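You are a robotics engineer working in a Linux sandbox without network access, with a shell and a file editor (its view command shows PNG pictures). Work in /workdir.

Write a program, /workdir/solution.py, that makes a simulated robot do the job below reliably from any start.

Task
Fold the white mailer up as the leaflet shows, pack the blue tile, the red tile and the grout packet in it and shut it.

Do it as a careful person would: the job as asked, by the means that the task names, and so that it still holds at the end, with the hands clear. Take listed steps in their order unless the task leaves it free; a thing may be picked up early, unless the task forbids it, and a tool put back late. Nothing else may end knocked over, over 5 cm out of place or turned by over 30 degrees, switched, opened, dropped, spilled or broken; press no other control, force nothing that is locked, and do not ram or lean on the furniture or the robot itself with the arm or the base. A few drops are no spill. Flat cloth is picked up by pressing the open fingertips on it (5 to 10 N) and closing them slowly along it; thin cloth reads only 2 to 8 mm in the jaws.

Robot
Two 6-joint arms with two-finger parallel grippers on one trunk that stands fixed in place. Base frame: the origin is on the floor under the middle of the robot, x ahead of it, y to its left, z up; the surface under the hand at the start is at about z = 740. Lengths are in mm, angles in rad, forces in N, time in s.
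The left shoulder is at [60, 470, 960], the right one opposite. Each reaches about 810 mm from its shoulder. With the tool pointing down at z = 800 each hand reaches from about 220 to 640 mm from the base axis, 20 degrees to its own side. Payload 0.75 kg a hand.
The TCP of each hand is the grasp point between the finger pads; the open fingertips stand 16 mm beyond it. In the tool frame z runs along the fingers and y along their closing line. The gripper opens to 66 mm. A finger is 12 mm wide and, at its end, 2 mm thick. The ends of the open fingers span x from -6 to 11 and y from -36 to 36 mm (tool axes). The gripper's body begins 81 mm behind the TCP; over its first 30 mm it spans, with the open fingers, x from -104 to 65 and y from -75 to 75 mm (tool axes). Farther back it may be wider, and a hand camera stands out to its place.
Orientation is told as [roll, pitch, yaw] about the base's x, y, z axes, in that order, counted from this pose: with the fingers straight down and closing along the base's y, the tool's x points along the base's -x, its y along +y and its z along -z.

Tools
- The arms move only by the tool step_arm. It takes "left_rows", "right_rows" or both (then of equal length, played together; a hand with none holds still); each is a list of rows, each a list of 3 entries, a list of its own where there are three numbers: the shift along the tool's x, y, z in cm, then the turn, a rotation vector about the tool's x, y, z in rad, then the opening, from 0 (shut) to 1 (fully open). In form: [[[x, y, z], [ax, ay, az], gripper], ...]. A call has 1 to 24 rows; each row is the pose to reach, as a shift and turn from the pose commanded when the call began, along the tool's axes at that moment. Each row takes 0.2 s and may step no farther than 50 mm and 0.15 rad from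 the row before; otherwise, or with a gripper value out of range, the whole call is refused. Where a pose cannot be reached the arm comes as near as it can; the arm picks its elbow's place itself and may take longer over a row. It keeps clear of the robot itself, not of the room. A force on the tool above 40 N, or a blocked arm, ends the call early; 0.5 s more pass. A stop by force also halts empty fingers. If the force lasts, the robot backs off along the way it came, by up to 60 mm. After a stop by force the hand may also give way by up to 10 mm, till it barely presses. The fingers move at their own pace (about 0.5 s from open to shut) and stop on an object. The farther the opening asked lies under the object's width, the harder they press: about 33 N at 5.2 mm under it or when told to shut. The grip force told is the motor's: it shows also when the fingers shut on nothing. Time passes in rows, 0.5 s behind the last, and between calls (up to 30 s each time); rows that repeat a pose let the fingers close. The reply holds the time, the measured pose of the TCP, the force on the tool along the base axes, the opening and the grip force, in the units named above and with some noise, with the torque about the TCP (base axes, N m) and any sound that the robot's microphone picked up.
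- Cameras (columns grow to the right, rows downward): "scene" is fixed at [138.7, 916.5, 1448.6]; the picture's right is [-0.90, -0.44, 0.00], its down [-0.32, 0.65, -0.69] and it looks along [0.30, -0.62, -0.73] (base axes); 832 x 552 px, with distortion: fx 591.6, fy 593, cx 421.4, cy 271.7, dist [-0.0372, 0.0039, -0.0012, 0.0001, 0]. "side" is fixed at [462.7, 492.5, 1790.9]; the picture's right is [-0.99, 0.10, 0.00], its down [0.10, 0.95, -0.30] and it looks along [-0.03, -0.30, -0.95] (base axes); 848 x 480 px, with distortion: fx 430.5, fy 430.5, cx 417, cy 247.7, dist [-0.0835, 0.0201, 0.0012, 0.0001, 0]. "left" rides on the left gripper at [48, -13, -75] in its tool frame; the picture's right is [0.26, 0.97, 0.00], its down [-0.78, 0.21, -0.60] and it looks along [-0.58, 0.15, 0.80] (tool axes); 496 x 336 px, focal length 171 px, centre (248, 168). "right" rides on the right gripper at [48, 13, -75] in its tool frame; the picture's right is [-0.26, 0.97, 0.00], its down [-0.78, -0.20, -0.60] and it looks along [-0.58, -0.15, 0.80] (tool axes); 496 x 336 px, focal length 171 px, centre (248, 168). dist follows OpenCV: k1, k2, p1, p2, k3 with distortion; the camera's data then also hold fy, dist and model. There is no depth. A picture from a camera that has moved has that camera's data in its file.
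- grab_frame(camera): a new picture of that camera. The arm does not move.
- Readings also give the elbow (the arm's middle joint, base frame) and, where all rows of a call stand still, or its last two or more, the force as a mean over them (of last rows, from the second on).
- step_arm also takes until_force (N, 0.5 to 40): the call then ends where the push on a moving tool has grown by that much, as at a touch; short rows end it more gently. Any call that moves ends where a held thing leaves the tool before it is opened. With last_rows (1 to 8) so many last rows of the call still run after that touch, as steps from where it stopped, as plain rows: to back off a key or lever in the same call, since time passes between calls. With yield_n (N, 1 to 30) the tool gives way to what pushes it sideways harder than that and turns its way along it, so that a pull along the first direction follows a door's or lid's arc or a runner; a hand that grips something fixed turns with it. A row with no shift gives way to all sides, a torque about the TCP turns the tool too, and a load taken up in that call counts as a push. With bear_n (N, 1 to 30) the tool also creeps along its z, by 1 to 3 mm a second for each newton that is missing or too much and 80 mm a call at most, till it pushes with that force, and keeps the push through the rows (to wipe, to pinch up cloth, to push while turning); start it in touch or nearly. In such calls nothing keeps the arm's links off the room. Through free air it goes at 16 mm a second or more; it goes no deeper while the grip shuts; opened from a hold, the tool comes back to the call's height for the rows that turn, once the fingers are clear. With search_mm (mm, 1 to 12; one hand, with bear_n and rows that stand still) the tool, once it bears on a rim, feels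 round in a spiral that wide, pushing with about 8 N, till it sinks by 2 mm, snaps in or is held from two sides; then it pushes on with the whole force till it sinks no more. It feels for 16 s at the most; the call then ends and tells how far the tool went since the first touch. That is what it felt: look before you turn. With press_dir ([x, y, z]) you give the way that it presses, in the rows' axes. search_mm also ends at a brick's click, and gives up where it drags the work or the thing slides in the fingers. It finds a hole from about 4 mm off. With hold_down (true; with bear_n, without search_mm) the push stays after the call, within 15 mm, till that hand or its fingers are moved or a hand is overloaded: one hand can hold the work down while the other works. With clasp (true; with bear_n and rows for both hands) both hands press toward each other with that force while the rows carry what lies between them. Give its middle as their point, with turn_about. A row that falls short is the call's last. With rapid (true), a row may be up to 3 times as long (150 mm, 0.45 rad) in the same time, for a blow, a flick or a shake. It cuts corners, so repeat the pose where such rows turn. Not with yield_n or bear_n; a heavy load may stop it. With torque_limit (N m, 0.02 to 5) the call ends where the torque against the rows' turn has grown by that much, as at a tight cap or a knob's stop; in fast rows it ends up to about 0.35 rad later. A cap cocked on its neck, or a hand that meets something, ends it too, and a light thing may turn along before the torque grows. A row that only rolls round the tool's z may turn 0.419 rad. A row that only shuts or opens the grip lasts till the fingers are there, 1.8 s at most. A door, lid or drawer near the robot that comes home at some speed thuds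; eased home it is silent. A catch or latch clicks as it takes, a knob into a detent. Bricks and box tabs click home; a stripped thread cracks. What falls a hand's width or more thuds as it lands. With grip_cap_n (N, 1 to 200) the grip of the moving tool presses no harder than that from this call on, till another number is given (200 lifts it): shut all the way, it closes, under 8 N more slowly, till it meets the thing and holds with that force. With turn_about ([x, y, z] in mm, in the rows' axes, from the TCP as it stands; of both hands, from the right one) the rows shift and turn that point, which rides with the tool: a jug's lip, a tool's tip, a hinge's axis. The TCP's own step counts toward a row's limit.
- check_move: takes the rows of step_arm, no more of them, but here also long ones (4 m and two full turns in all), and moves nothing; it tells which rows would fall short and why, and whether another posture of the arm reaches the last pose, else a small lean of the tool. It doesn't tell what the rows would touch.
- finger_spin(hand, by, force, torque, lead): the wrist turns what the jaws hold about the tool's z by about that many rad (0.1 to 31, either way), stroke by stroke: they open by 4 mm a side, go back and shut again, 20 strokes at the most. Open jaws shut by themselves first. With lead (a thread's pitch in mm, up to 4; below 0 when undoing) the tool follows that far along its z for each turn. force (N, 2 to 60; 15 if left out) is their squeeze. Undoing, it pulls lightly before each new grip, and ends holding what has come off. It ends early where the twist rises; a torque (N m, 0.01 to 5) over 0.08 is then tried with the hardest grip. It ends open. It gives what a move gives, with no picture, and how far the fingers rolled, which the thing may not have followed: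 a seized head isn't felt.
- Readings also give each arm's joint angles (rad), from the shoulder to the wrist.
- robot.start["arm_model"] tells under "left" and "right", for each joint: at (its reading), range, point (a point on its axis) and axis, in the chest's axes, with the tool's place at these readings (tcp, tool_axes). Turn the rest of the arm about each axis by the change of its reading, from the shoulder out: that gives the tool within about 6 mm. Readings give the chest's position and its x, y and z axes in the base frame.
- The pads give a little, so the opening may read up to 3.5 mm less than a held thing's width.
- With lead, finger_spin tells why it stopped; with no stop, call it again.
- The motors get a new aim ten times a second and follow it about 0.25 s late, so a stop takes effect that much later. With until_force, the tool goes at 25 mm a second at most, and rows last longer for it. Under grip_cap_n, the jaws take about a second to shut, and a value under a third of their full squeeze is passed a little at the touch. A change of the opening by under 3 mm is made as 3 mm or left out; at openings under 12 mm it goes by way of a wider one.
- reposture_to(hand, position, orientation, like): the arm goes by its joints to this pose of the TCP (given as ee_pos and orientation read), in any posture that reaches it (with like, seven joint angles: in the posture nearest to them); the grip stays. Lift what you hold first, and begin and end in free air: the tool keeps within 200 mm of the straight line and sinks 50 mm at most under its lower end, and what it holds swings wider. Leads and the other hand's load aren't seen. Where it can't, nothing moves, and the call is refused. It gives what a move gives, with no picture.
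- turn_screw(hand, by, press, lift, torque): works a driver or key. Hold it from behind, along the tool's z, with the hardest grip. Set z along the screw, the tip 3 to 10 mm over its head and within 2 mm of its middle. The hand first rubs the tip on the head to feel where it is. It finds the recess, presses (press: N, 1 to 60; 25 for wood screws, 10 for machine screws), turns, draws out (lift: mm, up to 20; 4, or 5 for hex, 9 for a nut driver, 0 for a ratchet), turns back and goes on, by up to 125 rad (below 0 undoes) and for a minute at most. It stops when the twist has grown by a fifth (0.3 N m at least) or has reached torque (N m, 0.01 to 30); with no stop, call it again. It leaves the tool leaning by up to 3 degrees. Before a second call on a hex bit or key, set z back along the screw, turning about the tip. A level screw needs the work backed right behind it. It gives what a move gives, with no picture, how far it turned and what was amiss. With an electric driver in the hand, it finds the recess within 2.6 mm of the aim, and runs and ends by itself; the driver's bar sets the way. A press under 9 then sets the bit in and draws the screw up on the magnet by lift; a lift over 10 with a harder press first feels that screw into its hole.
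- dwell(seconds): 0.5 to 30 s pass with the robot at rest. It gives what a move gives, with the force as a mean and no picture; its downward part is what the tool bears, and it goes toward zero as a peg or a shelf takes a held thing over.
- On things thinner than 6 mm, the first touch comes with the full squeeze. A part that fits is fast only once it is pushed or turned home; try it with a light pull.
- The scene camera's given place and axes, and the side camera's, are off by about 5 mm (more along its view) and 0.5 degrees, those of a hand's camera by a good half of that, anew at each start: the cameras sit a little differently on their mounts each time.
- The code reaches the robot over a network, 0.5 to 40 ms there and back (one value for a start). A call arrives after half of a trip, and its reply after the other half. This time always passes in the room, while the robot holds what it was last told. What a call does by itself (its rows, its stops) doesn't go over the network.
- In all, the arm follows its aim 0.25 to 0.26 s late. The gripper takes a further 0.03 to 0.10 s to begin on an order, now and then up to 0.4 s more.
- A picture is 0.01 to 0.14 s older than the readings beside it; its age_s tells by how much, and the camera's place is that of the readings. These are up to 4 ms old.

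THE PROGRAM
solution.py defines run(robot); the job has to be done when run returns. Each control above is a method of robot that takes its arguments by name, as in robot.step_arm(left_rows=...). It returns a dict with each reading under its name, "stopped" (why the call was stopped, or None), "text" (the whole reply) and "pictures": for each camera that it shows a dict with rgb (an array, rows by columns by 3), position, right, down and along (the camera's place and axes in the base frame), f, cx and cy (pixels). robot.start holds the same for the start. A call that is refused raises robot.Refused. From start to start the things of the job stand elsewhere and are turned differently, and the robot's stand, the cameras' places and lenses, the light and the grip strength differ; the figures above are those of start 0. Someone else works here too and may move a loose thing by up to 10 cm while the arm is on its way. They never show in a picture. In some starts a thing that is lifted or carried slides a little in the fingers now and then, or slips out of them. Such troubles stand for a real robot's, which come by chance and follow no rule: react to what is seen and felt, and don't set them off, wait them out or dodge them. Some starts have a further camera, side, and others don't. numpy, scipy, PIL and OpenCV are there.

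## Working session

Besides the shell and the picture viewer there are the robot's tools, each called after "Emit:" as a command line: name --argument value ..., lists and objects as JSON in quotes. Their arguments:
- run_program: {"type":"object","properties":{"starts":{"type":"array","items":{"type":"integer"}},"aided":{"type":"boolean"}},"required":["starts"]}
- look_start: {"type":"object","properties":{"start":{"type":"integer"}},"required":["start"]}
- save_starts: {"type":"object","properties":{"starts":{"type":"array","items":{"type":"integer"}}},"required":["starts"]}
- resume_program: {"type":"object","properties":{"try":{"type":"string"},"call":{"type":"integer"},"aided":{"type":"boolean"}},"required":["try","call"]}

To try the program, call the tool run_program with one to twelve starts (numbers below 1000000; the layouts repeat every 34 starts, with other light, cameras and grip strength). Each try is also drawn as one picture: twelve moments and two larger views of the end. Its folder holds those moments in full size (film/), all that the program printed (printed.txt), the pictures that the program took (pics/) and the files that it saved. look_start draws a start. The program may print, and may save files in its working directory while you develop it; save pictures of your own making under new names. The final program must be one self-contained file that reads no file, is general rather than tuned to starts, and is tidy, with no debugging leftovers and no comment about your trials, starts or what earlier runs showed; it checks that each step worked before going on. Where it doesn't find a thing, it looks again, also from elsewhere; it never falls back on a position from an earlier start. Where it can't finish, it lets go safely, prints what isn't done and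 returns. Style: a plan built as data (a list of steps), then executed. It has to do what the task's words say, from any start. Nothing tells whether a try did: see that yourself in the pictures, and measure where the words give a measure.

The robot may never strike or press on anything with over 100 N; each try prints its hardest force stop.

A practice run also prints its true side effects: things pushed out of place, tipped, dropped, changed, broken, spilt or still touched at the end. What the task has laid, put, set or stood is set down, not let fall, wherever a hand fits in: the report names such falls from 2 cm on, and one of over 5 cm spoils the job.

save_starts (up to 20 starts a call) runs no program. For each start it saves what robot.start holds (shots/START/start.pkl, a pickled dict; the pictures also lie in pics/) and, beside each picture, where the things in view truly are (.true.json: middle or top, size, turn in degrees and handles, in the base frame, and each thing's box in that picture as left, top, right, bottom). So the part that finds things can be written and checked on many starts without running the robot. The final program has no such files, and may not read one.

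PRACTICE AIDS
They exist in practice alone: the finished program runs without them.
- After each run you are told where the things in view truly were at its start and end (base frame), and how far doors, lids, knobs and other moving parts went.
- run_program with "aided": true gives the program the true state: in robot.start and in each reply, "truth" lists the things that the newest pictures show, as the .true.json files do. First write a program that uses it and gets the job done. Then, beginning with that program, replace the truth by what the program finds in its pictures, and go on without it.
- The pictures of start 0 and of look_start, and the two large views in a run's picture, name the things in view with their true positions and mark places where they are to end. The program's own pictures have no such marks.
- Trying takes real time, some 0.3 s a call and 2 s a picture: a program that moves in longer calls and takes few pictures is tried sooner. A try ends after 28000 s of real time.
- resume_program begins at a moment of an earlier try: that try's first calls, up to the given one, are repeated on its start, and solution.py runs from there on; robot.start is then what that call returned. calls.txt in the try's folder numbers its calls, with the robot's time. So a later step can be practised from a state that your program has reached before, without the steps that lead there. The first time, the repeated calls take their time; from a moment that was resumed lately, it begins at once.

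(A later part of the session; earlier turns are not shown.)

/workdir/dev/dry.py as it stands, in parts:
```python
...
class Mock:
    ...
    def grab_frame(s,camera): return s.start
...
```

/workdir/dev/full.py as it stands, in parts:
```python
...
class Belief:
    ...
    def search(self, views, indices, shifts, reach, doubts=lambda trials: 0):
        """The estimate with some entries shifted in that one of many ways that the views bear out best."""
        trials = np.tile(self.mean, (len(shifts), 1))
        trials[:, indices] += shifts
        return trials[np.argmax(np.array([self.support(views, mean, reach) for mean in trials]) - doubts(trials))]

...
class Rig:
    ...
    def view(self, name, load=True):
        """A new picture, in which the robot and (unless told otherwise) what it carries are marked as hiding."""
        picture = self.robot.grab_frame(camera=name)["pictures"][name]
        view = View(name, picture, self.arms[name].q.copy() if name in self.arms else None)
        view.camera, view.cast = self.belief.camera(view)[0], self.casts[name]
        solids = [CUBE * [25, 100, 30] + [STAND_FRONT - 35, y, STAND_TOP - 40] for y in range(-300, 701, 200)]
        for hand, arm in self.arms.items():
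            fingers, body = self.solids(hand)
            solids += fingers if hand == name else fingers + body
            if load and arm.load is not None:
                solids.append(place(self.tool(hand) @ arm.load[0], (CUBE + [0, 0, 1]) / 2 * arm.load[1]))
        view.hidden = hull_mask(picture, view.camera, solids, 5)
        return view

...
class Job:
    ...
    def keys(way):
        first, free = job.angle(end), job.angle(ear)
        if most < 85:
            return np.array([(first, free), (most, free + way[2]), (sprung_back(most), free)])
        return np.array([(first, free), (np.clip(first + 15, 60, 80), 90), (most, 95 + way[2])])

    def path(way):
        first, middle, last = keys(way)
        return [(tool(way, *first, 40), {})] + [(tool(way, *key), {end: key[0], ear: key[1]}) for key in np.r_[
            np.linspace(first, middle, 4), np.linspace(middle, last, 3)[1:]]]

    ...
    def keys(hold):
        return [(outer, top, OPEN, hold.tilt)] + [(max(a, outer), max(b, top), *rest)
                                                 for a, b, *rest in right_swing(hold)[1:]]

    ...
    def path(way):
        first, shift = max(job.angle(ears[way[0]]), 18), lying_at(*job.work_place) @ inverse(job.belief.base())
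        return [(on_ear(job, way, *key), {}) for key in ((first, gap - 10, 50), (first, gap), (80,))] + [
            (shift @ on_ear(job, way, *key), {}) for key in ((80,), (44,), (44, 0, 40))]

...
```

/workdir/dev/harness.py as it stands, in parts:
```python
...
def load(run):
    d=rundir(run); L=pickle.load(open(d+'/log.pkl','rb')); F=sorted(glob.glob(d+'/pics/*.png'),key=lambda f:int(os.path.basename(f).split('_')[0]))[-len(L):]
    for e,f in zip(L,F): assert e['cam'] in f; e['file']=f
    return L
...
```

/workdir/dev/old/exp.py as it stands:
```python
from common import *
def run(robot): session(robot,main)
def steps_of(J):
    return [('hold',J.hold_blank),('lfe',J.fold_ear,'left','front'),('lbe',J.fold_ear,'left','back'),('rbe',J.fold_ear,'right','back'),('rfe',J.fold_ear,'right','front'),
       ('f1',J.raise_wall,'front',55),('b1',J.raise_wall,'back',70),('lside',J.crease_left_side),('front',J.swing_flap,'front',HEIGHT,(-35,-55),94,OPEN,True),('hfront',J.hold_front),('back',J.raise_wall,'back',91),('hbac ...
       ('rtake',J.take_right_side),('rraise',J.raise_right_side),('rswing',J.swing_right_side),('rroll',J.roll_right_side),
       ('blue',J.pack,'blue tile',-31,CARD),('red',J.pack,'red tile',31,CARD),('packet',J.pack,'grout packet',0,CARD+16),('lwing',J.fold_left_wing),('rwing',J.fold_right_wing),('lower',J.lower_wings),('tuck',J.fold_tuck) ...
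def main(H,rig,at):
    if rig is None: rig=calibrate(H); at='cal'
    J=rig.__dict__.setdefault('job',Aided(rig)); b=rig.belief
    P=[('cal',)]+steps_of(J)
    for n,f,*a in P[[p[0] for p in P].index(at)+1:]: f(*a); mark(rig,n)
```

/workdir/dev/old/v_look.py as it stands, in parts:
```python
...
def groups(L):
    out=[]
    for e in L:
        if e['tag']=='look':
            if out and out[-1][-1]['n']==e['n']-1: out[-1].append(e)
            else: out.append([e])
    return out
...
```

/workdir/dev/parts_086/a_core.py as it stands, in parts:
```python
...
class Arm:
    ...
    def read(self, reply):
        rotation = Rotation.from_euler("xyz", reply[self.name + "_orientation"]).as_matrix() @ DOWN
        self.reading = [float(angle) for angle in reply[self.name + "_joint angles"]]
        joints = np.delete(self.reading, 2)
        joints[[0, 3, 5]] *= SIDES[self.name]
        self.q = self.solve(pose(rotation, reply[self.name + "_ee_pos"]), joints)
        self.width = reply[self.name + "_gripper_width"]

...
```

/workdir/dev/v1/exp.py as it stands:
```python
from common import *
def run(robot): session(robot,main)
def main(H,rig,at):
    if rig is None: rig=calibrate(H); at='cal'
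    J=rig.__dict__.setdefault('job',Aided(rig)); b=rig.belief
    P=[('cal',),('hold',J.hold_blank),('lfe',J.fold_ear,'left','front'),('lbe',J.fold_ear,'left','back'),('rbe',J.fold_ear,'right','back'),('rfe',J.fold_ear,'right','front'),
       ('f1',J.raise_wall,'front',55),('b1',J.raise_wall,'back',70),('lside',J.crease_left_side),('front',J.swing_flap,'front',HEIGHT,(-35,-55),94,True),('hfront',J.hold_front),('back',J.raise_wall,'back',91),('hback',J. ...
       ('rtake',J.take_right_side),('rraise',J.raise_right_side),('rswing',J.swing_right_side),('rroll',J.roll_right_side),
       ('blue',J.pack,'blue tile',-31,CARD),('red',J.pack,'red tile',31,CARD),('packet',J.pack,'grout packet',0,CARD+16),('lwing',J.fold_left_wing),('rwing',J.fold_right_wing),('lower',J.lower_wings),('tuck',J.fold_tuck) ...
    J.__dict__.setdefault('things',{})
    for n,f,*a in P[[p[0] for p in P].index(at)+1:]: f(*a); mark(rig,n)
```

```bash
cd /workdir; cat dev/raw.py | head -20; grep -n "grab_frame" runs/087_start8021/calls.txt | awk -F: '$1>270' | cut -c1-70 | awk '{printf "%s | ", $0}' | sed 's/grab_frame//g; s/camera=//g' | cut -c1-1800; echo; sed -n 300,302p runs/087_start8021/calls.txt | cut -c1-200
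```

```text
# raw.py RUN:START CALL0 CALL1 cols scale cams : pictures of an unaided try
from harness import *
a=sys.argv[1:]; d=rundir(a[0]); sc=float(a[4]) if len(a)>4 else .6; cams=(a[5] if len(a)>5 else 'left').split(',')
ims=[]
for f in sorted(glob.glob(d+'/pics/*.png')):
    n,c=os.path.basename(f)[:-4].split('_')
    if int(a[1])<=int(n)<=int(a[2]) and c in cams:
        im=cv2.resize(cv2.imread(f),(int(496*sc),int(336*sc)),interpolation=cv2.INTER_AREA); cv2.putText(im,n+c[0],(3,14),0,.5,(0,255,255),1); ims.append(im)
tile(ims,int(a[3]) if len(a)>3 else 4)
271:271 487.5 s  | 272:272 487.6 s  | 273:273 487.6 s  | 274:274 487.7 s  | 281:281 494.6 s  | 282:282 494.7 s  | 283:283 494.7 s  | 284:284 494.8 s  | 286:286 497.7 s  | 291:291 508.4 s  | 300:300 522.7 s  | 301:301 522.7 s  | 304:304 529.5 s  | 313:313 541.5 s  | 314:314 541.5 s  | 317:317 552.0 s  | 322:322 561.1 s  | 323:323 561.1 s  | 334:334 583.0 s  | 335:335 583.0 s  | 336:336 583.1 s  | 337:337 583.1 s  | 339:339 597.2 s  | 341:341 602.2 s  | 346:346 610.7 s  | 347:347 610.7 s  | 359:359 636.1 s  | 360:360 636.1 s  | 361:361 636.2 s  | 362:362 636.2 s  | 364:364 649.0 s  | 367:367 657.0 s  | 372:372 665.6 s  | 373:373 665.6 s  | 384:384 687.2 s  | 385:385 687.3 s  | 386:386 687.3 s  | 387:387 687.4 s  | 390:390 703.6 s  | 394:394 707.6 s  | 395:395 707.7 s  | 396:396 707.7 s  | 399:399 711.2 s  | 400:400 711.2 s  | 401:401 711.3 s  | 403:403 715.1 s  | 405:405 719.6 s  | 410:410 728.0 s  | 411:411 728.1 s  | 423:423 752.6 s  | 424:424 752.7 s  | 425:425 752.7 s  | 426:426 752.8 s  | 428:428 765.8 s  | 431:431 773.8 s  | 436:436 782.5 s  | 437:437 782.5 s  | 

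300 522.7 s grab_frame
301 522.7 s grab_frame
302 528.7 s step_arm
```

```bash
cd /workdir/dev; python3 raw.py 087:8021 281 340 4 0.75 left,right,scene,side
```

```text
(no output)
```

View /workdir/view/sheet.png

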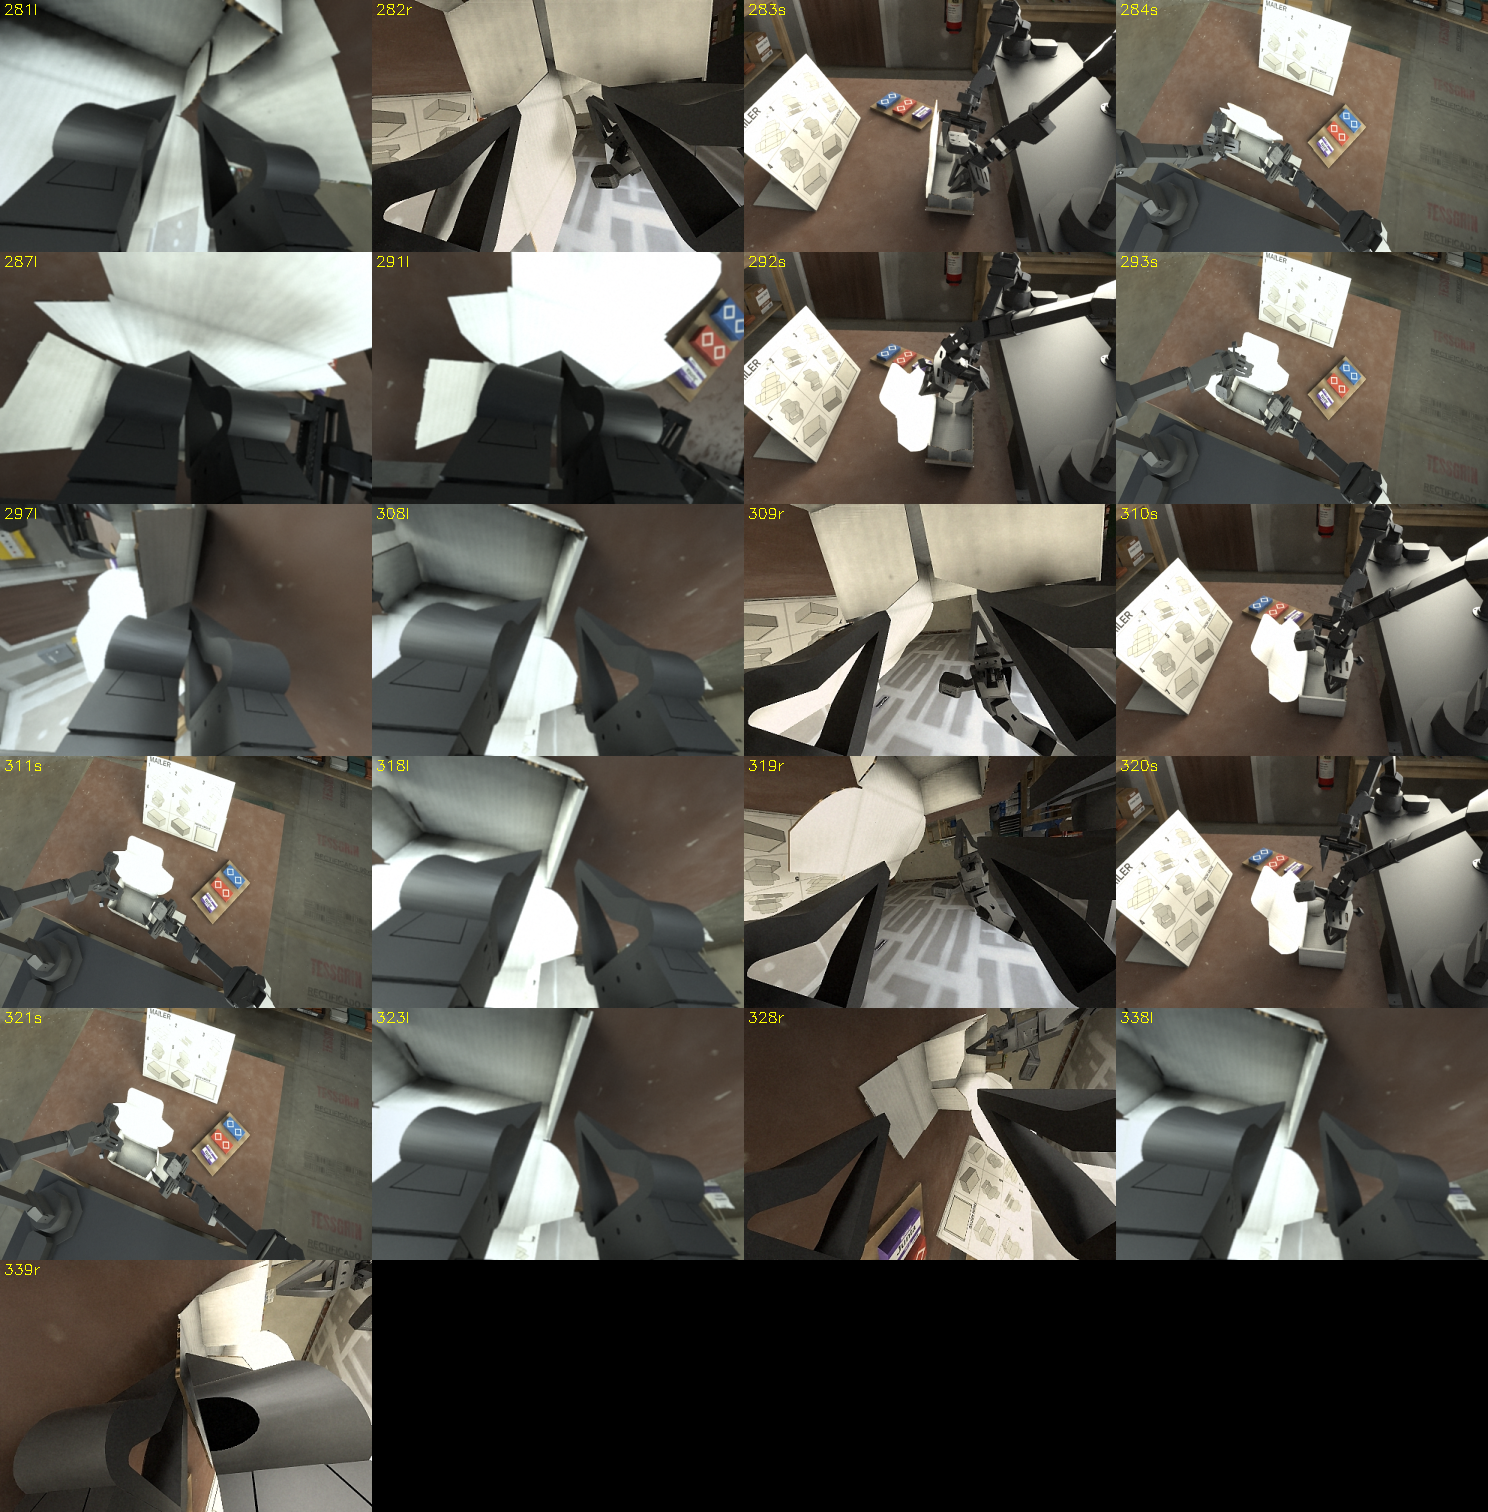

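```bash
cd /workdir/dev; python3 raw.py 087:8021 340 376 3 0.9 left,right,scene,side
```

```text
(no output)
```

View /workdir/view/sheet.png

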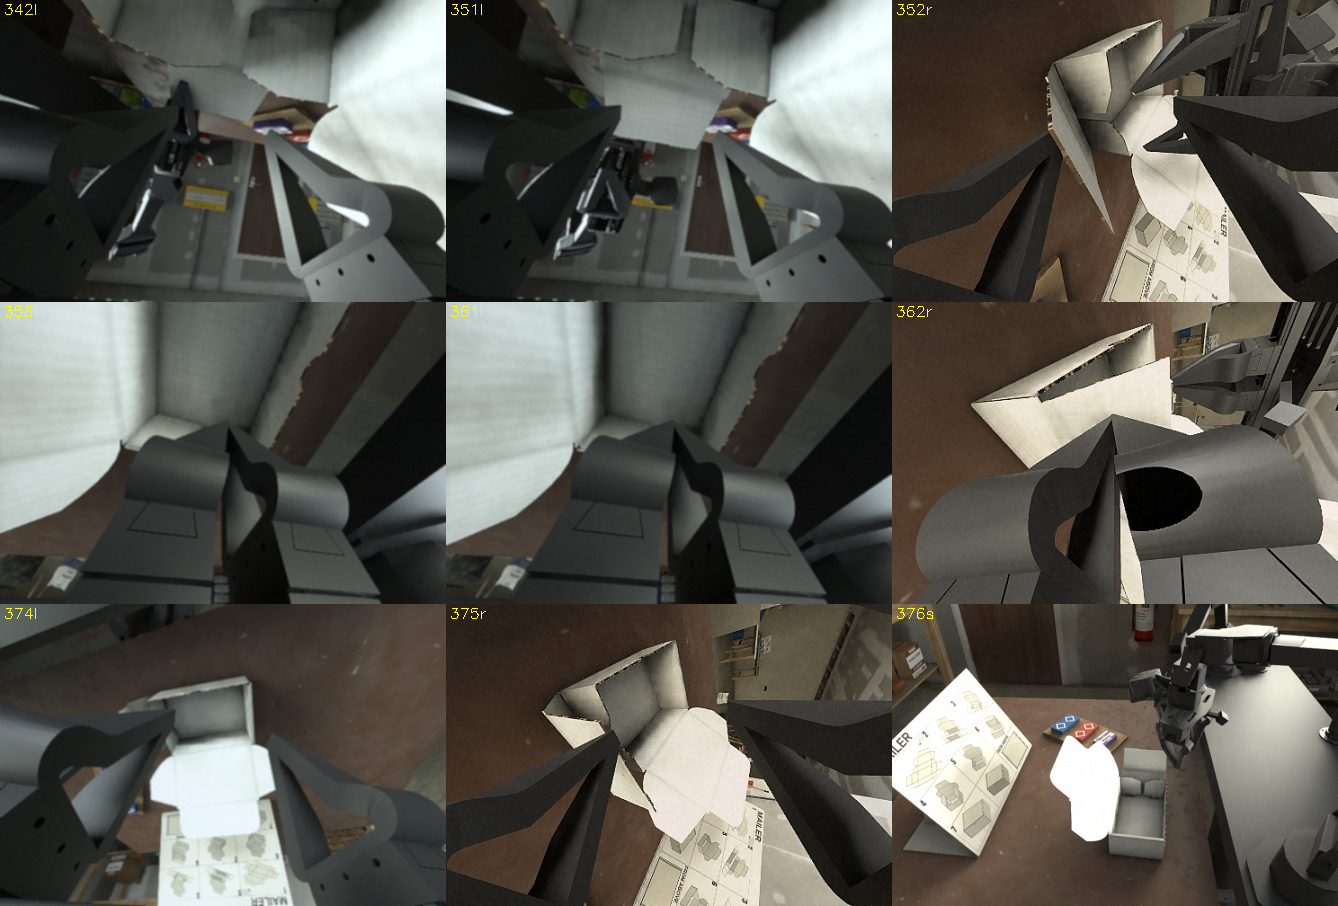

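```bash
cd /workdir/dev; ls ../runs/087_start8023/pics/*.png | xargs -n1 basename | sed 's/.png//; s/_left/l/; s/_right/r/; s/_scene/s/; s/_side/i/' | awk '$1+0>270' | tr '\n' ' '
```

```text
272l 273r 274s 275i 278l 282l 283s 284i 288l 299l 300r 301s 302i 309l 310r 311s 312i 314l 319r 329l 330r 333l 342l 343r 348l 353l 354r 357l 383l 384r 385s 386i 398l 399r 400s 401i 403r 405l 410l 411r 424l 425r 426s 427i 429l 433r 443l 444r 447l 456l 457r 461l 467l 468r 479l 480r 481s 482i 484l 488r 497l 498r 501l 511l 512r 513s 514i 518l 523l 524r 537l 538r 539s 540i 543l 547l 548s 549i 552l 553s 554i 556l 561r 570l 571r 574l 583l 584r 589l 594l 595r 598l 
```

```bash
cd /workdir/dev; python3 raw.py 087:8023 353 400 3 0.9 left,right,scene; grep -n "" ../runs/087_start8023/calls.txt | sed -n 314,352p | cut -d: -f2 | awk '{printf "%s %s %s | ", $1,$2,$4}'
```

```text
314 536.9 step_arm | 315 538.6 step_arm | 316 538.6 grab_frame | 317 538.6 grab_frame | 318 545.3 step_arm | 319 547.2 step_arm | 320 547.2 grab_frame | 321 548.6 step_arm | 322 549.3 step_arm | 323 552.4 step_arm | 324 555.8 step_arm | 325 558.5 step_arm | 326 560.2 step_arm | 327 561.7 step_arm | 328 563.2 step_arm | 329 564.0 step_arm | 330 566.0 step_arm | 331 567.1 step_arm | 332 568.5 step_arm | 333 569.6 step_arm | 334 571.1 step_arm | 335 571.8 step_arm | 336 577.7 step_arm | 337 578.8 step_arm | 338 580.2 step_arm | 339 581.3 step_arm | 340 582.8 step_arm | 341 583.5 step_arm | 342 589.0 step_arm | 343 590.7 step_arm | 344 590.7 grab_frame | 345 590.8 grab_frame | 346 590.8 grab_frame | 347 590.8 grab_frame | 348 613.7 step_arm | 349 615.6 step_arm | 350 618.8 step_arm | 351 621.9 step_arm | 352 622.6 step_arm | 
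```

View /workdir/view/sheet.png

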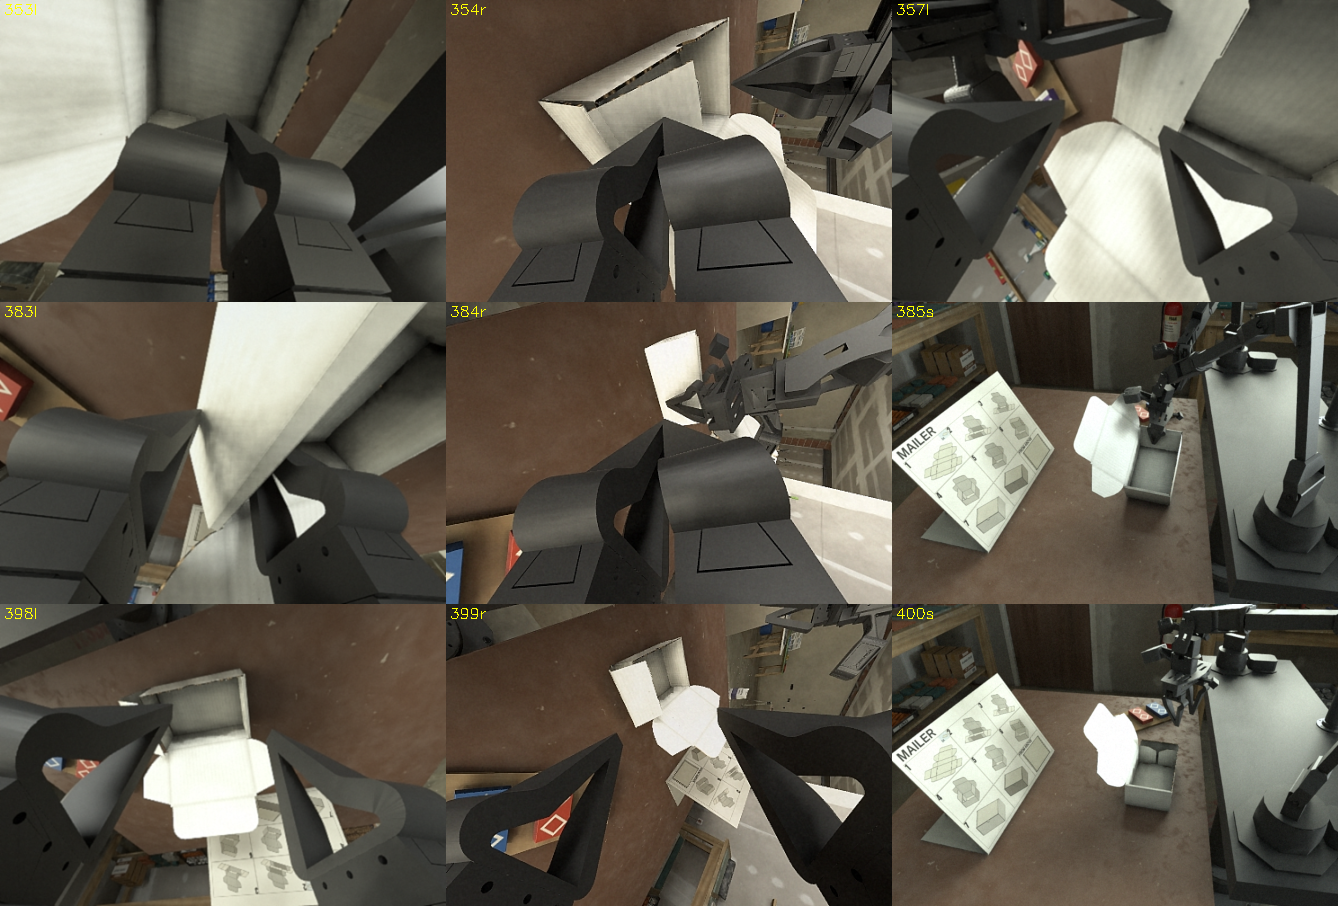

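```bash
cd /workdir
cat > solution.py <<'E'
def run(robot):
    r = robot.start
    print({k: r[k] for k in r if k.startswith("left_") and "joint" not in k})
    print(r["text"][-300:])
    seen = {}
    for c in ("left", "right", "scene", "side"):
        for t in robot.grab_frame(camera=c).get("truth", []):
            seen[t.get("name")] = t
    for n, t in seen.items():
        if "mailer" in n: print({k: v for k, v in t.items() if k not in ("box", "size", "handles")})
E
cat dev/exp.py | tail -12; grep -h "rolled\|squeezed\|rocked\|seated\|astride\|click" runs/085_start7033/log.txt runs/085_start7025/log.txt | cut -c1-170
```

```text
from harness import *
# faults: note tags or move names, in order; '+name' only waits for that move. drops: rows with a load before it is let fall
F={7010:['fold_tuck'],7004:['tuck (118, 45)'],7012:['folded'],7029:['+tuck_in','down'],7031:['+fold_tuck','taken'],7032:['fold_left_wing']}
def run(robot):
    n=int(os.getcwd().rsplit('start')[-1])
    session(robot,fails=7,faults=F.get(n,[]))
262 rolled L [-87   1  30] miss [-0.6 -1.6 -1.9] g 20.3 F [-3 -7  4] | lo=90 F=89 lr=104 lfe=90 li=58
264 squeezed L [-91   3  30] miss [-2.3 -2.7 -5.8] g 5.9 F [2 2 7] | lr=70 rbe=107 li=110
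266 rocked L [-92   3  30] miss [ 0.5 -0.1  0.1] g 5.9 F [-4 -7  2] | lr=80 li=100
  > 267 heard: click, click
268 seated L [-92   1  21] miss [0.6 1.5 2.2] g 6.6 F [ 2  6 11] | lr=89 li=92
338 astride L [84 27 70] miss [-0.5  0.2 -1.9] g 66.1 F [-6 -6  2] | 
340 rolled L [87 26 30] miss [ 0.3 -0.6 -1.5] g 20.6 F [5 7 1] | ri=59 rr=103 y=267
342 squeezed L [94 29 30] miss [-0.6 -2.4 -5.3] g 5.2 F [-7 -7 11] | ri=104 rr=76 y=269 tilt=6
344 rocked L [94 29 30] miss [-0.  -0.  -0.5] g 5.6 F [ 6  7 -1] | ri=100 rr=80 x=366 y=267 tilt=0
  > 345 heard: click, click
346 seated L [88 22 13] miss [6.  7.  9.6] g 6.3 F [ 3  2 10] | ri=92 rr=88 x=361 y=273
277 rolled L [-87   1  30] miss [-0.8 -1.6 -1.6] g 20.7 F [-3 -5  3] | lo=90 lbe=90 lfe=90 lr=104 li=59
279 squeezed L [-90   3  30] miss [-3.4 -2.5 -5.5] g 5.9 F [4 0 7] | rbe=112 lr=69 li=111
281 rocked L [-91   3  30] miss [0.6 0.  0. ] g 5.9 F [-3 -8  3] | lr=78 li=102
  > 282 heard: click, click
283 seated L [-91   0  20] miss [1.  2.9 3. ] g 6.6 F [3 6 9] | lr=88 li=92
353 astride L [82 28 69] miss [-0.2 -0.5 -0.7] g 65.9 F [-6 -6  2] | rr=75
355 rolled L [86 28 30] miss [ 1.3 -1.8 -1.3] g 20.7 F [7 8 1] | rr=102 ri=61 y=265
357 squeezed L [93 30 29] miss [-0.2 -3.6 -4.6] g 5.9 F [-7 -7  8] | rr=82 ri=99 tilt=6
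  > 358 heard: click, click
359 rocked L [93 31 29] miss [ 0.4 -1.5 -0. ] g 6.2 F [7 8 0] | rr=88 ri=93 x=359 tilt=0
```

Emit:
resume_program --try "087_start8023" --call 327 --aided true

```text
start 8023: the program ran to its end; ended at 562 s after 4 calls; force stops 0; side effects: sample box right side is still touched; sample box right inner is still touched; picture: runs/088_start8023/film.png
truly, at the start (base frame, mm): white mailer middle [386.0, 282.0, 741.0], turned -58.0 degrees; blue tile middle [364.0, -165.0, 757.0], turned -49.0 degrees; white mailer inside top [389.0, 284.0, 742.0], turned -58.0 degrees; red tile middle [429.0, -111.0, 757.0], turned -49.0 degrees; grout packet middle [495.0, -57.0, 758.0], turned -54.0 degrees; sample board middle [429.0, -111.0, 744.0], turned -51.0 degrees; white mailer front wall middle [305.0, 232.0, 741.0], turned to 0.0 degrees (shut 90.0, open 0.0); white mailer right outer wall middle [454.0, 172.0, 741.0], turned to 0.0 degrees (shut 90.0, open 0.0); white mailer right front ear middle [370.0, 130.0, 741.0], turned to -0.0 degrees (shut 90.0, open 0.0); white mailer right wall top middle [473.0, 141.0, 741.0], turned to 0.0 degrees (shut 90.0, open 0.0); white mailer back wall middle [466.0, 332.0, 741.0], turned to -0.0 degrees (shut 90.0, open 0.0); white mailer right back ear middle [528.0, 229.0, 741.0], turned to 0.0 degrees (shut 90.0, open 0.0); white mailer right inner wall middle [492.0, 110.0, 741.0], turned to 0.0 degrees (shut 90.0, open 0.0); white mailer left outer wall middle [317.0, 393.0, 741.0], turned to -0.0 degrees (shut 90.0, open 0.0); white mailer left front ear middle [243.0, 336.0, 741.0], turned to -0.0 degrees (shut 90.0, open 0.0); white mailer left back ear middle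 [402.0, 434.0, 741.0], turned to 0.0 degrees (shut 90.0, open 0.0)
truly, at the end (base frame, mm): white mailer middle [370.0, 259.0, 742.0], turned -94.0 degrees; blue tile middle [364.0, -165.0, 757.0], turned -49.0 degrees; white mailer inside top [374.0, 258.0, 743.0], turned -94.0 degrees; red tile middle [429.0, -111.0, 757.0], turned -49.0 degrees; grout packet middle [495.0, -57.0, 758.0], turned -54.0 degrees; white mailer right back ear middle [398.0, 163.0, 774.0], turned to 89.9 degrees (shut 90.0, open 0.0); white mailer right wall top middle [365.0, 166.0, 811.0], turned to 60.0 degrees (shut 90.0, open 0.0); white mailer right inner wall middle [364.0, 167.0, 779.0], turned to 119.8 degrees (shut 90.0, open 0.0); white mailer right outer wall middle [364.0, 163.0, 776.0], turned to 90.3 degrees (shut 90.0, open 0.0); white mailer right lid wing middle [466.0, 138.0, 854.0], turned to 0.4 degrees (shut 90.0, open 0.0); white mailer back wall middle [431.0, 254.0, 775.0], turned to 89.5 degrees (shut 90.0, open 0.0); white mailer front wall middle [310.0, 263.0, 777.0], turned to 90.6 degrees (shut 90.0, open 0.0); white mailer lid middle [473.0, 252.0, 853.0], turned to -41.4 degrees (shut 90.0, open 0.0); white mailer left inner wall middle [376.0, 350.0, 777.0], turned to 91.8 degrees (shut 90.0, open 0.0); white mailer left back ear middle [410.0, 350.0, 774.0], turned to 89.6 degrees (shut 90.0, open 0.0); white mailer left wall top middle [377.0, 352.0, 810.0], turned to 88.3 degrees (shut 90.0, open 0.0)
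truly, parts that move: white mailer front wall turns from 90 (shut) to 0 (open) degrees: 0 at the start, -0.1 to 91.7 on the way, 90.6 at the end; white mailer right outer wall turns from 90 (shut) to 0 (open) degrees: 0 at the start, -3.2 to 90.3 on the way, 90.3 at the end; white mailer right front ear turns from 90 (shut) to 0 (open) degrees: -0 at the start, -0 to 145.8 on the way, 89.9 at the end; white mailer right wall top turns from 90 (shut) to 0 (open) degrees: 0 at the start, -0.3 to 88.8 on the way, 60 at the end; white mailer back wall turns from 90 (shut) to 0 (open) degrees: -0 at the start, -0.1 to 91.3 on the way, 89.5 at the end; white mailer right back ear turns from 90 (shut) to 0 (open) degrees: 0 at the start, 0 to 145.9 on the way, 89.9 at the end; white mailer right inner wall turns from 90 (shut) to 0 (open) degrees: 0 at the start, 0 to 123.6 on the way, 119.8 at the end; white mailer left outer wall turns from 90 (shut) to 0 (open) degrees: -0 at the start, -0 to 115 on the way, 89.6 at the end
0, 0.0, 0.0], [0.0, 1.0, 0.0], [0.0, 0.0, 1.0]]
{'name': 'white mailer', 'centre': [370.0, 259.0, 742.0], 'yaw': -94.0, 'tilt': 1, 'foot_top_z': [740.0, 744.0]}
{'name': 'white mailer inside', 'top': [374.0, 258.0, 743.0], 'yaw': -94.0}
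{'name': 'white mailer right back ear', 'centre': [398.0, 163.0, 774.0], 'moves': 'turns', 'axis': [-0.03, 0.0, -1.0], 'pivot': [425.0, 161.0, 775.0], 'now': 89.9, 'shut_open': [90.0, 0.0]}
{'name': 'white mailer right wall top', 'centre': [365.0, 166.0, 811.0], 'moves': 'turns', 'axis': [-1.0, 0.07, 0.02], 'pivot': [364.0, 163.0, 810.0], 'now': 60.0, 'shut_open': [90.0, 0.0]}
{'name': 'white mailer right inner wall', 'centre': [364.0, 167.0, 779.0], 'moves': 'turns', 'axis': [-1.0, 0.07, 0.02], 'pivot': [365.0, 168.0, 812.0], 'now': 119.8, 'shut_open': [90.0, 0.0]}
{'name': 'white mailer right outer wall', 'centre': [364.0, 163.0, 776.0], 'moves': 'turns', 'axis': [-1.0, 0.07, 0.02], 'pivot': [363.0, 163.0, 742.0], 'now': 90.3, 'shut_open': [90.0, 0.0]}
{'name': 'white mailer right front ear', 'centre': [331.0, 168.0, 775.0], 'moves': 'turns', 'axis': [0.03, 0.0, 1.0], 'pivot': [304.0, 169.0, 778.0], 'now': 89.9, 'shut_open': [90.0, 0.0]}
{'name': 'white mailer right lid wing', 'centre': [466.0, 138.0, 854.0], 'moves': 'turns', 'axis': [-0.68, 0.05, -0.73], 'pivot': [466.0, 164.0, 852.0], 'now': 0.4, 'shut_open': [90.0, 0.0]}
{'name': 'white mailer back wall', 'centre': [431.0, 254.0, 775.0], 'moves': 'turns', 'axis': [-0.07, -1.0, 0.0], 'pivot': [431.0, 254.0, 741.0], 'now': 89.5, 'shut_open': [90.0, 0.0]}
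{'name': 'white mailer front wall', 'centre': [310.0, 263.0, 777.0], 'moves': 'turns', 'axis': [0.07, 1.0, 0.0], 'pivot': [309.0, 263.0, 743.0], 'now': 90.6, 'shut_open': [90.0, 0.0]}
{'name': 'white mailer lid', 'centre': [473.0, 252.0, 853.0], 'moves': 'turns', 'axis': [-0.07, -1.0, 0.0], 'pivot': [432.0, 254.0, 809.0], 'now': -41.4, 'shut_open': [90.0, 0.0]}
{'name': 'white mailer left inner wall', 'centre': [376.0, 350.0, 777.0], 'moves': 'turns', 'axis': [1.0, -0.07, -0.02], 'pivot': [377.0, 350.0, 810.0], 'now': 91.8, 'shut_open': [90.0, 0.0]}
{'name': 'white mailer left back ear', 'centre': [410.0, 350.0, 774.0], 'moves': 'turns', 'axis': [0.03, 0.0, 1.0], 'pivot': [438.0, 348.0, 775.0], 'now': 89.6, 'shut_open': [90.0, 0.0]}
{'name': 'white mailer left wall top', 'centre': [377.0, 352.0, 810.0], 'moves': 'turns', 'axis': [1.0, -0.07, -0.02], 'pivot': [377.0, 355.0, 810.0], 'now': 88.3, 'shut_open': [90.0, 0.0]}
```

```bash
cd /workdir; head -c 600 runs/088_start8023/printed.txt; echo; cd dev; cat > seats.py <<'E'
# seats.py RUNMIN : rim angle / width / force through the seating of both sides
from harness import *
import re
for d in sorted(glob.glob('/workdir/runs/*_start*')):
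    r,s=re.search(r'(\d+)_start(\d+)',d).groups()
    if int(r)<int(sys.argv[1]) or not os.path.exists(d+'/log.pkl'): continue
    out=''
    for e in load(f'{r}:{s}'):
        if e['tag'] in ('rolled','squeezed','rocked','seated','worked'):
            g=lambda n: e['th'].get('white mailer '+n,{}).get('now',np.nan)
            side='right' if g('right wall top')>30 else 'left'
            if e['tag']=='rolled': out+=' | '+side[0].upper()+' F%.1f B%.1f'%(g('front wall'),g('back wall'))
            else: out+=' %s%.0f'%(e['tag'][:2],g(side+' wall top'))+('(%.0f)'%(g(side+' wall top')+g(side+' inner wall')) if e['tag']=='squeezed' else '')
    if out: print(r,s,out)
E
python3 seats.py 76
```

```text
{'left_ee_pos': [389.6, 164.0, 798.2], 'left_orientation': [-0.066, -0.208, -0.092], 'left_wrist_force': [5.1, -6.4, -2.4], 'left_ft_torque': [0.61, 0.05, 0.12], 'left_gripper_width': 5.8, 'left_grasp_force': 29.9, 'left_elbow': [195.1, 334.9, 1199.2]}
_width: 0.0
right_grasp_force: 23.5
right_joint angles: [1.0, 0.332, 0.0, 1.834, 1.44, 0.363, -0.131]
right_elbow: [143.1, -339.8, 1224.1]
left joints allow a turn about the tool's z of: [3.84, -2.269]
chest position: [0.1, -0.1, 960.0]
chest axes: [[1.0, 0.0, 0.0], [0.0, 1.0, 0.0], [0.0, 0.0, 1.0]]
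{'name': 'white mailer', 'centre': [370.0, 259
076 1023  | L Fnan Bnan sqnan(nan) ronan | L Fnan Bnan sqnan(nan) ronan senan
076 1029  | L Fnan Bnan sqnan(nan) ronan senan | L Fnan Bnan sqnan(nan) ronan senan
076 1035  | L Fnan Bnan sqnan(nan) ronan senan | L Fnan Bnan sqnan(nan) ronan
076 1038  | L Fnan Bnan sqnan(nan) ronan senan | L Fnan Bnan sqnan(nan) ronan senan
076 1039  | L Fnan Bnan sqnan(nan) ronan senan | L Fnan Bnan sqnan(nan) ronan senan
076 1042  | L Fnan Bnan sqnan(nan) ronan senan | L Fnan Bnan sqnan(nan) ronan senan
076 1043  | L Fnan Bnan sqnan(nan) ronan senan | L Fnan Bnan sqnan(nan) ronan senan
076 1044  | L Fnan Bnan sqnan(nan) ronan senan | L Fnan Bnan sqnan(nan) ronan senan
080 3062  | L Fnan Bnan sqnan(nan) ronan senan
080 3064  | L Fnan Bnan sqnan(nan) ronan senan | L Fnan Bnan sqnan(nan) ronan senan sqnan(nan) | L Fnan Bnan sqnan(nan) | L Fnan Bnan sqnan(nan) | L Fnan Bnan sqnan(nan)
080 3065  | L Fnan Bnan sqnan(nan) ronan senan | L Fnan Bnan sqnan(nan) ronan senan
080 3093  | L Fnan Bnan sqnan(nan) ronan senan | L Fnan Bnan sqnan(nan) ronan senan
081 3062  | L Fnan Bnan sqnan(nan) ronan senan
081 4095  | L Fnan Bnan sqnan(nan) ronan | L Fnan Bnan sqnan(nan) ronan senan
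081 4096  | L Fnan Bnan sqnan(nan) ronan senan | L Fnan Bnan sqnan(nan) ronan senan
081 4100  | L Fnan Bnan sqnan(nan) ronan | L Fnan Bnan sqnan(nan) ronan senan
081 4106  | L Fnan Bnan sqnan(nan) ronan senan | L Fnan Bnan sqnan(nan) ronan senan
081 4110  | L Fnan Bnan sqnan(nan) ronan senan | L Fnan Bnan sqnan(nan) ronan
081 4111  | L Fnan Bnan sqnan(nan) ronan senan sqnan(nan) ronan | L Fnan Bnan sqnan(nan) ronan senan
081 4112  | L Fnan Bnan sqnan(nan) ronan senan | L Fnan Bnan sqnan(nan) ronan senan
082 3061  | L Fnan Bnan sqnan(nan) ronan | L Fnan Bnan sqnan(nan) ronan senan
082 3062  | L Fnan Bnan sqnan(nan) ronan senan | L Fnan Bnan sqnan(nan) ronan senan
082 5101  | L Fnan Bnan sqnan(nan) ronan senan | L Fnan Bnan sqnan(nan) ronan senan
082 5102  | L Fnan Bnan sqnan(nan) ronan senan | L Fnan Bnan sqnan(nan) ronan senan
082 5103  | L Fnan Bnan sqnan(nan) ronan | L Fnan Bnan sqnan(nan) ronan senan
082 5104  | L Fnan Bnan sqnan(nan) ronan senan | L Fnan Bnan sqnan(nan) ronan senan
082 5105  | L Fnan Bnan sqnan(nan) ronan | L Fnan Bnan sqnan(nan) ronan senan
082 5106  | L Fnan Bnan sqnan(nan) ronan senan | L Fnan Bnan sqnan(nan) ronan
082 5108  | L Fnan Bnan sqnan(nan) ronan senan | L Fnan Bnan sqnan(nan) ronan senan
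085 5107  | L Fnan Bnan sqnan(nan) ronan senan | L Fnan Bnan sqnan(nan) ronan senan
085 6003  | L Fnan Bnan sqnan(nan) ronan senan | L Fnan Bnan sqnan(nan) ronan senan
085 7004  | L Fnan Bnan sqnan(nan) ronan senan | L Fnan Bnan sqnan(nan) ronan
085 7010  | L Fnan Bnan sqnan(nan) ronan senan sqnan(nan) ronan | L Fnan Bnan sqnan(nan) ronan
085 7012  | L Fnan Bnan sqnan(nan) ronan senan | L Fnan Bnan sqnan(nan) ronan senan
085 7013  | L Fnan Bnan sqnan(nan) ronan senan sqnan(nan) ronan | L Fnan Bnan sqnan(nan) ronan senan
085 7014  | L Fnan Bnan sqnan(nan) ronan senan | L Fnan Bnan sqnan(nan) ronan senan
085 7025  | L Fnan Bnan sqnan(nan) ronan senan | L Fnan Bnan sqnan(nan) ronan
085 7029  | L Fnan Bnan sqnan(nan) ronan | L Fnan Bnan sqnan(nan) ronan senan
085 7031  | L Fnan Bnan sqnan(nan) ronan senan | L Fnan Bnan sqnan(nan) ronan senan
085 7032  | L Fnan Bnan sqnan(nan) ronan senan | L Fnan Bnan sqnan(nan) ronan senan
085 7033  | L Fnan Bnan sqnan(nan) ronan senan | L Fnan Bnan sqnan(nan) ronan senan
```

```bash
cd /workdir/dev; python3 - <<'E'
from harness import *
e=[e for e in load('085:7033') if e['tag']=='rocked'][-1]
print(list(e.keys())); print(list(e['th'].keys())[:8])
E
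cat ang.py | head -14; grep -n "^def \|^class " harness.py | tr '\n' ' '
```

```text
['n', 'tag', 'cam', 'pic', 'q', 'hidden', 'C', 'cast', 'mean', 'cov', 'angles', 'th', 'file']
['white mailer', 'blue tile', 'white mailer inside', 'red tile', 'grout packet', 'sample board']
# ang.py RUN:START CALL0 CALL1 names : true angles at each picture
from harness import *
a=sys.argv[1:]; last=None
for e in load(a[0]):
    if int(a[1])<=e['n']<=int(a[2]):
        A={short(k):v for k,v in e['angles'].items()}; m=e['th']['white mailer']
        s=' '.join(f'{k}={A[k]:.1f}' for k in a[3].split(',') if k in A)+' tilt %.0f'%m['tilt']
        if s!=last: print(e['n'],e['tag'][:9],s)
        last=s
9:def short(n): return ''.join(w[0] for w in n.split()) if ' ' in n else n[:1].upper() 10:def fmt(a,lo=1.5): return ' '.join(f'{short(k)}={a[k]:.0f}' for k in CREASES if k in a and abs(a[k])>lo) 11:class Proxy: 39:def say(*a): H.p(H.n,*a) 40:def truth(): 47:def wrong(job): 56:def note(job,tag,hand='left',cam=None,point=TIP,thing=None): 66:def chosen(best): 68:def weighed(job,hand,option,ease,rows,opening,poses,clouds): 80:def view(rig,name,**k): 83:def observe(b,views,creases): 87:class Stop(Exception): pass 88:def call(job,f,*a): 97:def printed(*a): 104:def resumed(robot): 119:def upgrade(job): 124:def session(robot,main=None,**cfg): 148:def rundir(run): 150:def load(run): 154:def marks(run): return pickle.load(open(rundir(run)+'/marks2.pkl','rb')) 155:def job_at(run,n): M=marks(run); return upgrade(pickle.loads(M[max([k for k in M if k<=n] or [min(M)])][3])) 156:def viewof(e): 158:def overlay(e,mean=None,sc=1.): 163:def tile(ims,cols,name='sheet'): 165:def start(n): 
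```

```bash
cd /workdir/dev; sed -i "s|g=lambda n: .*|g=lambda n: e['angles'].get(n.replace('wall top','rim').replace(' wall',''),np.nan)|" seats.py; python3 seats.py 76
```

```text
076 1023  | L F88.9 B88.7 sq81(180) ro88 | R F89.7 B89.8 sq78(180) ro82 se88
076 1029  | L F89.5 B89.3 sq78(180) ro86 se88 | R F89.7 B89.7 sq77(180) ro81 se88
076 1035  | L F89.3 B89.5 sq76(180) ro84 se88 | R F89.1 B89.3 sq88(180) ro88
076 1038  | L F89.3 B89.0 sq76(180) ro85 se88 | R F89.3 B88.9 sq81(180) ro86 se88
076 1039  | L F89.2 B90.0 sq75(180) ro86 se88 | R F90.2 B90.0 sq78(180) ro82 se88
076 1042  | L F89.1 B89.1 sq75(180) ro85 se88 | R F89.3 B89.2 sq75(180) ro78 se88
076 1043  | L F88.2 B87.6 sq65(180) ro74 se89 | R F89.6 B89.4 sq75(180) ro79 se90
076 1044  | L F88.8 B90.3 sq73(180) ro81 se88 | R F89.6 B89.4 sq78(180) ro81 se88
080 3062  | L F88.1 B90.3 sq64(180) ro72 se89
080 3064  | L F87.3 B90.0 sq74(180) ro83 se88 | R F90.1 B89.9 sq102(147) ro105 se106 sq61(94) | R F90.7 B88.8 sq60(92) | R F90.5 B89.1 sq57(87) | R F90.8 B89.6 sq60(92)
080 3065  | L F88.5 B90.4 sq73(180) ro82 se89 | R F90.7 B90.0 sq73(180) ro77 se88
080 3093  | L F88.3 B89.7 sq77(180) ro87 se88 | R F89.5 B89.5 sq78(180) ro82 se88
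081 3062  | L F88.3 B89.4 sq77(180) ro87 se88
081 4095  | L F89.2 B88.8 sq79(180) ro88 | R F90.2 B89.6 sq76(180) ro80 se88
081 4096  | L F88.8 B90.6 sq70(180) ro81 se90 | R F88.5 B88.2 sq73(180) ro78 se88
081 4100  | L F88.7 B89.8 sq83(180) ro88 | R F89.1 B89.3 sq79(180) ro82 se88
081 4106  | L F89.6 B90.4 sq75(180) ro83 se88 | R F90.2 B90.1 sq79(180) ro82 se88
081 4110  | L F87.7 B90.4 sq69(180) ro79 se88 | R F88.9 B88.6 sq83(180) ro87
081 4111  | L F88.4 B90.9 sq68(180) ro74 se84 sq85(180) ro88 | R F89.4 B89.4 sq82(180) ro86 se88
081 4112  | L F89.2 B88.6 sq78(180) ro85 se88 | R F90.1 B89.6 sq76(180) ro80 se88
082 3061  | L F88.1 B89.7 sq78(180) ro88 | R F89.9 B89.6 sq78(180) ro83 se89
082 3062  | L F87.8 B89.8 sq77(180) ro86 se88 | R F89.3 B89.1 sq74(180) ro78 se88
082 5101  | L F87.6 B89.8 sq75(180) ro84 se88 | R F88.4 B89.0 sq75(180) ro78 se88
082 5102  | L F87.6 B89.0 sq76(180) ro85 se88 | R F89.1 B89.2 sq76(180) ro80 se89
082 5103  | L F85.8 B90.2 sq82(180) ro87 | R F88.9 B88.4 sq75(180) ro79 se88
082 5104  | L F87.9 B88.5 sq69(180) ro77 se88 | R F89.8 B89.5 sq76(180) ro80 se89
082 5105  | L F88.3 B88.9 sq79(180) ro88 | R F89.7 B89.5 sq77(180) ro81 se90
082 5106  | L F88.9 B89.4 sq72(180) ro80 se88 | R F89.5 B89.2 sq88(180) ro88
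082 5108  | L F87.4 B88.7 sq67(180) ro77 se90 | R F88.8 B88.4 sq71(180) ro75 se89
085 5107  | L F89.2 B91.0 sq67(180) ro75 se88 | R F90.1 B89.5 sq81(180) ro84 se88
085 6003  | L F89.0 B88.3 sq73(180) ro83 se88 | R F90.0 B89.8 sq76(180) ro80 se88
085 7004  | L F87.1 B88.4 sq76(180) ro84 se88 | R F89.2 B89.0 sq84(180) ro88
085 7010  | L F87.1 B90.2 sq66(180) ro74 se85 sq86(180) ro89 | R F89.3 B89.6 sq88(180) ro88
085 7012  | L F87.5 B90.3 sq65(180) ro75 se88 | R F89.7 B89.4 sq77(180) ro81 se89
085 7013  | L F88.2 B91.1 sq67(180) ro75 se86 sq86(180) ro89 | R F90.1 B89.5 sq78(180) ro81 se89
085 7014  | L F87.9 B90.5 sq75(180) ro84 se88 | R F89.3 B88.0 sq74(180) ro78 se89
085 7025  | L F87.2 B88.8 sq69(180) ro78 se88 | R F89.8 B89.9 sq82(180) ro88
085 7029  | L F88.2 B90.1 sq79(180) ro88 | R F90.2 B89.9 sq68(180) ro72 se89
085 7031  | L F86.8 B89.4 sq78(180) ro87 se88 | R F89.5 B89.5 sq77(180) ro82 se88
085 7032  | L F87.0 B90.1 sq68(180) ro77 se88 | R F90.2 B89.3 sq74(180) ro78 se88
085 7033  | L F88.6 B89.4 sq70(180) ro80 se89 | R F90.2 B89.6 sq76(180) ro80 se88
```

```bash
cd /workdir/dev; a=$(grep -n "^class Rig" parts/a_core.py | cut -d: -f1); sed -n "$a,\$p" parts/a_core.py | grep -n "    def " | tr '\n' ' '; python3 - <<'E'
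import ast,re
src=open('parts/a_core.py').read(); T=ast.parse(src)
R=[n for n in T.body if getattr(n,'name','')=='Rig'][0]
for f in R.body:
    if getattr(f,'name','') in ('__init__','move','grip','miss','settle'): print(ast.get_source_segment(src,f))
E
```

```text
4:    def __init__(self, robot): 14:    def order(self, control, **arguments): 24:    def tool(self, hand): 27:    def aimed(self, hand): 30:    def anchor(self, hand, command=None): 40:    def solids(self, hand): 52:    def cloud(self, hand): 59:    def gap(self, hand, q, opening, points): 83:    def view(self, name, load=True): 97:    def line(self, hand, targets, speed=30.0, point=TIP): 111:    def play(self, plans, push=None, carrying=False, **options): 144:    def send(self, commands, carrying, options): 166:    def move(self, hand, targets, opening=None, speed=30.0, point=TIP, rest=0, push=None, **options): 172:    def posture(self, hand, path): 200:    def routes(self, hand, target, goal): 204:        def rise(frame, q, height, back, aside): 219:    def travel(self, hand, target, opening=None, points=np.zeros((0, 3)), rest=0, then=()): 237:    def grip(self, hand, opening, **options): 240:    def miss(self, hand, point=TIP): 243:    def settle(self, hand, tolerance=0.8, tries=3): def __init__(self, robot):
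        self.robot = robot
        self.arms = {name: Arm(name, robot.start) for name in ("left", "right")}
        self.fixed = [name for name in ("scene", "side") if name in robot.start["pictures"]]
        self.belief = Belief(self.arms)
        self.casts = dict.fromkeys((*self.arms, *self.fixed), CREAM)
        self.clicks = 0
        for hand in self.arms:
            self.anchor(hand)
def move(self, hand, targets, opening=None, speed=30.0, point=TIP, rest=0, push=None, **options):
        if isinstance(targets, np.ndarray):
            targets = [targets]
        rows = self.line(hand, [t if isinstance(t, tuple) else (t, opening) for t in targets], speed, point)
        self.play({hand: rows + rows[-1:] * rest}, None if push is None else {hand: push}, **options)
def grip(self, hand, opening, **options):
        self.play({hand: [(self.arms[hand].aim, opening)]}, **options)
def miss(self, hand, point=TIP):
        return place(self.aimed(hand), point) - place(self.tool(hand), point)
def settle(self, hand, tolerance=0.8, tries=3):
        """Trims the command, in free air, until the fingertips are where they were aimed."""
        arm = self.arms[hand]
        for _ in range(tries):
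            if np.linalg.norm(self.miss(hand)) < tolerance:
                return
            error = arm.aim - arm.q
            arm.heading = np.where(np.abs(error) > 0.0015, np.sign(error), arm.heading)
            arm.trim += 0.8 * error
            self.grip(hand, arm.opening)
```

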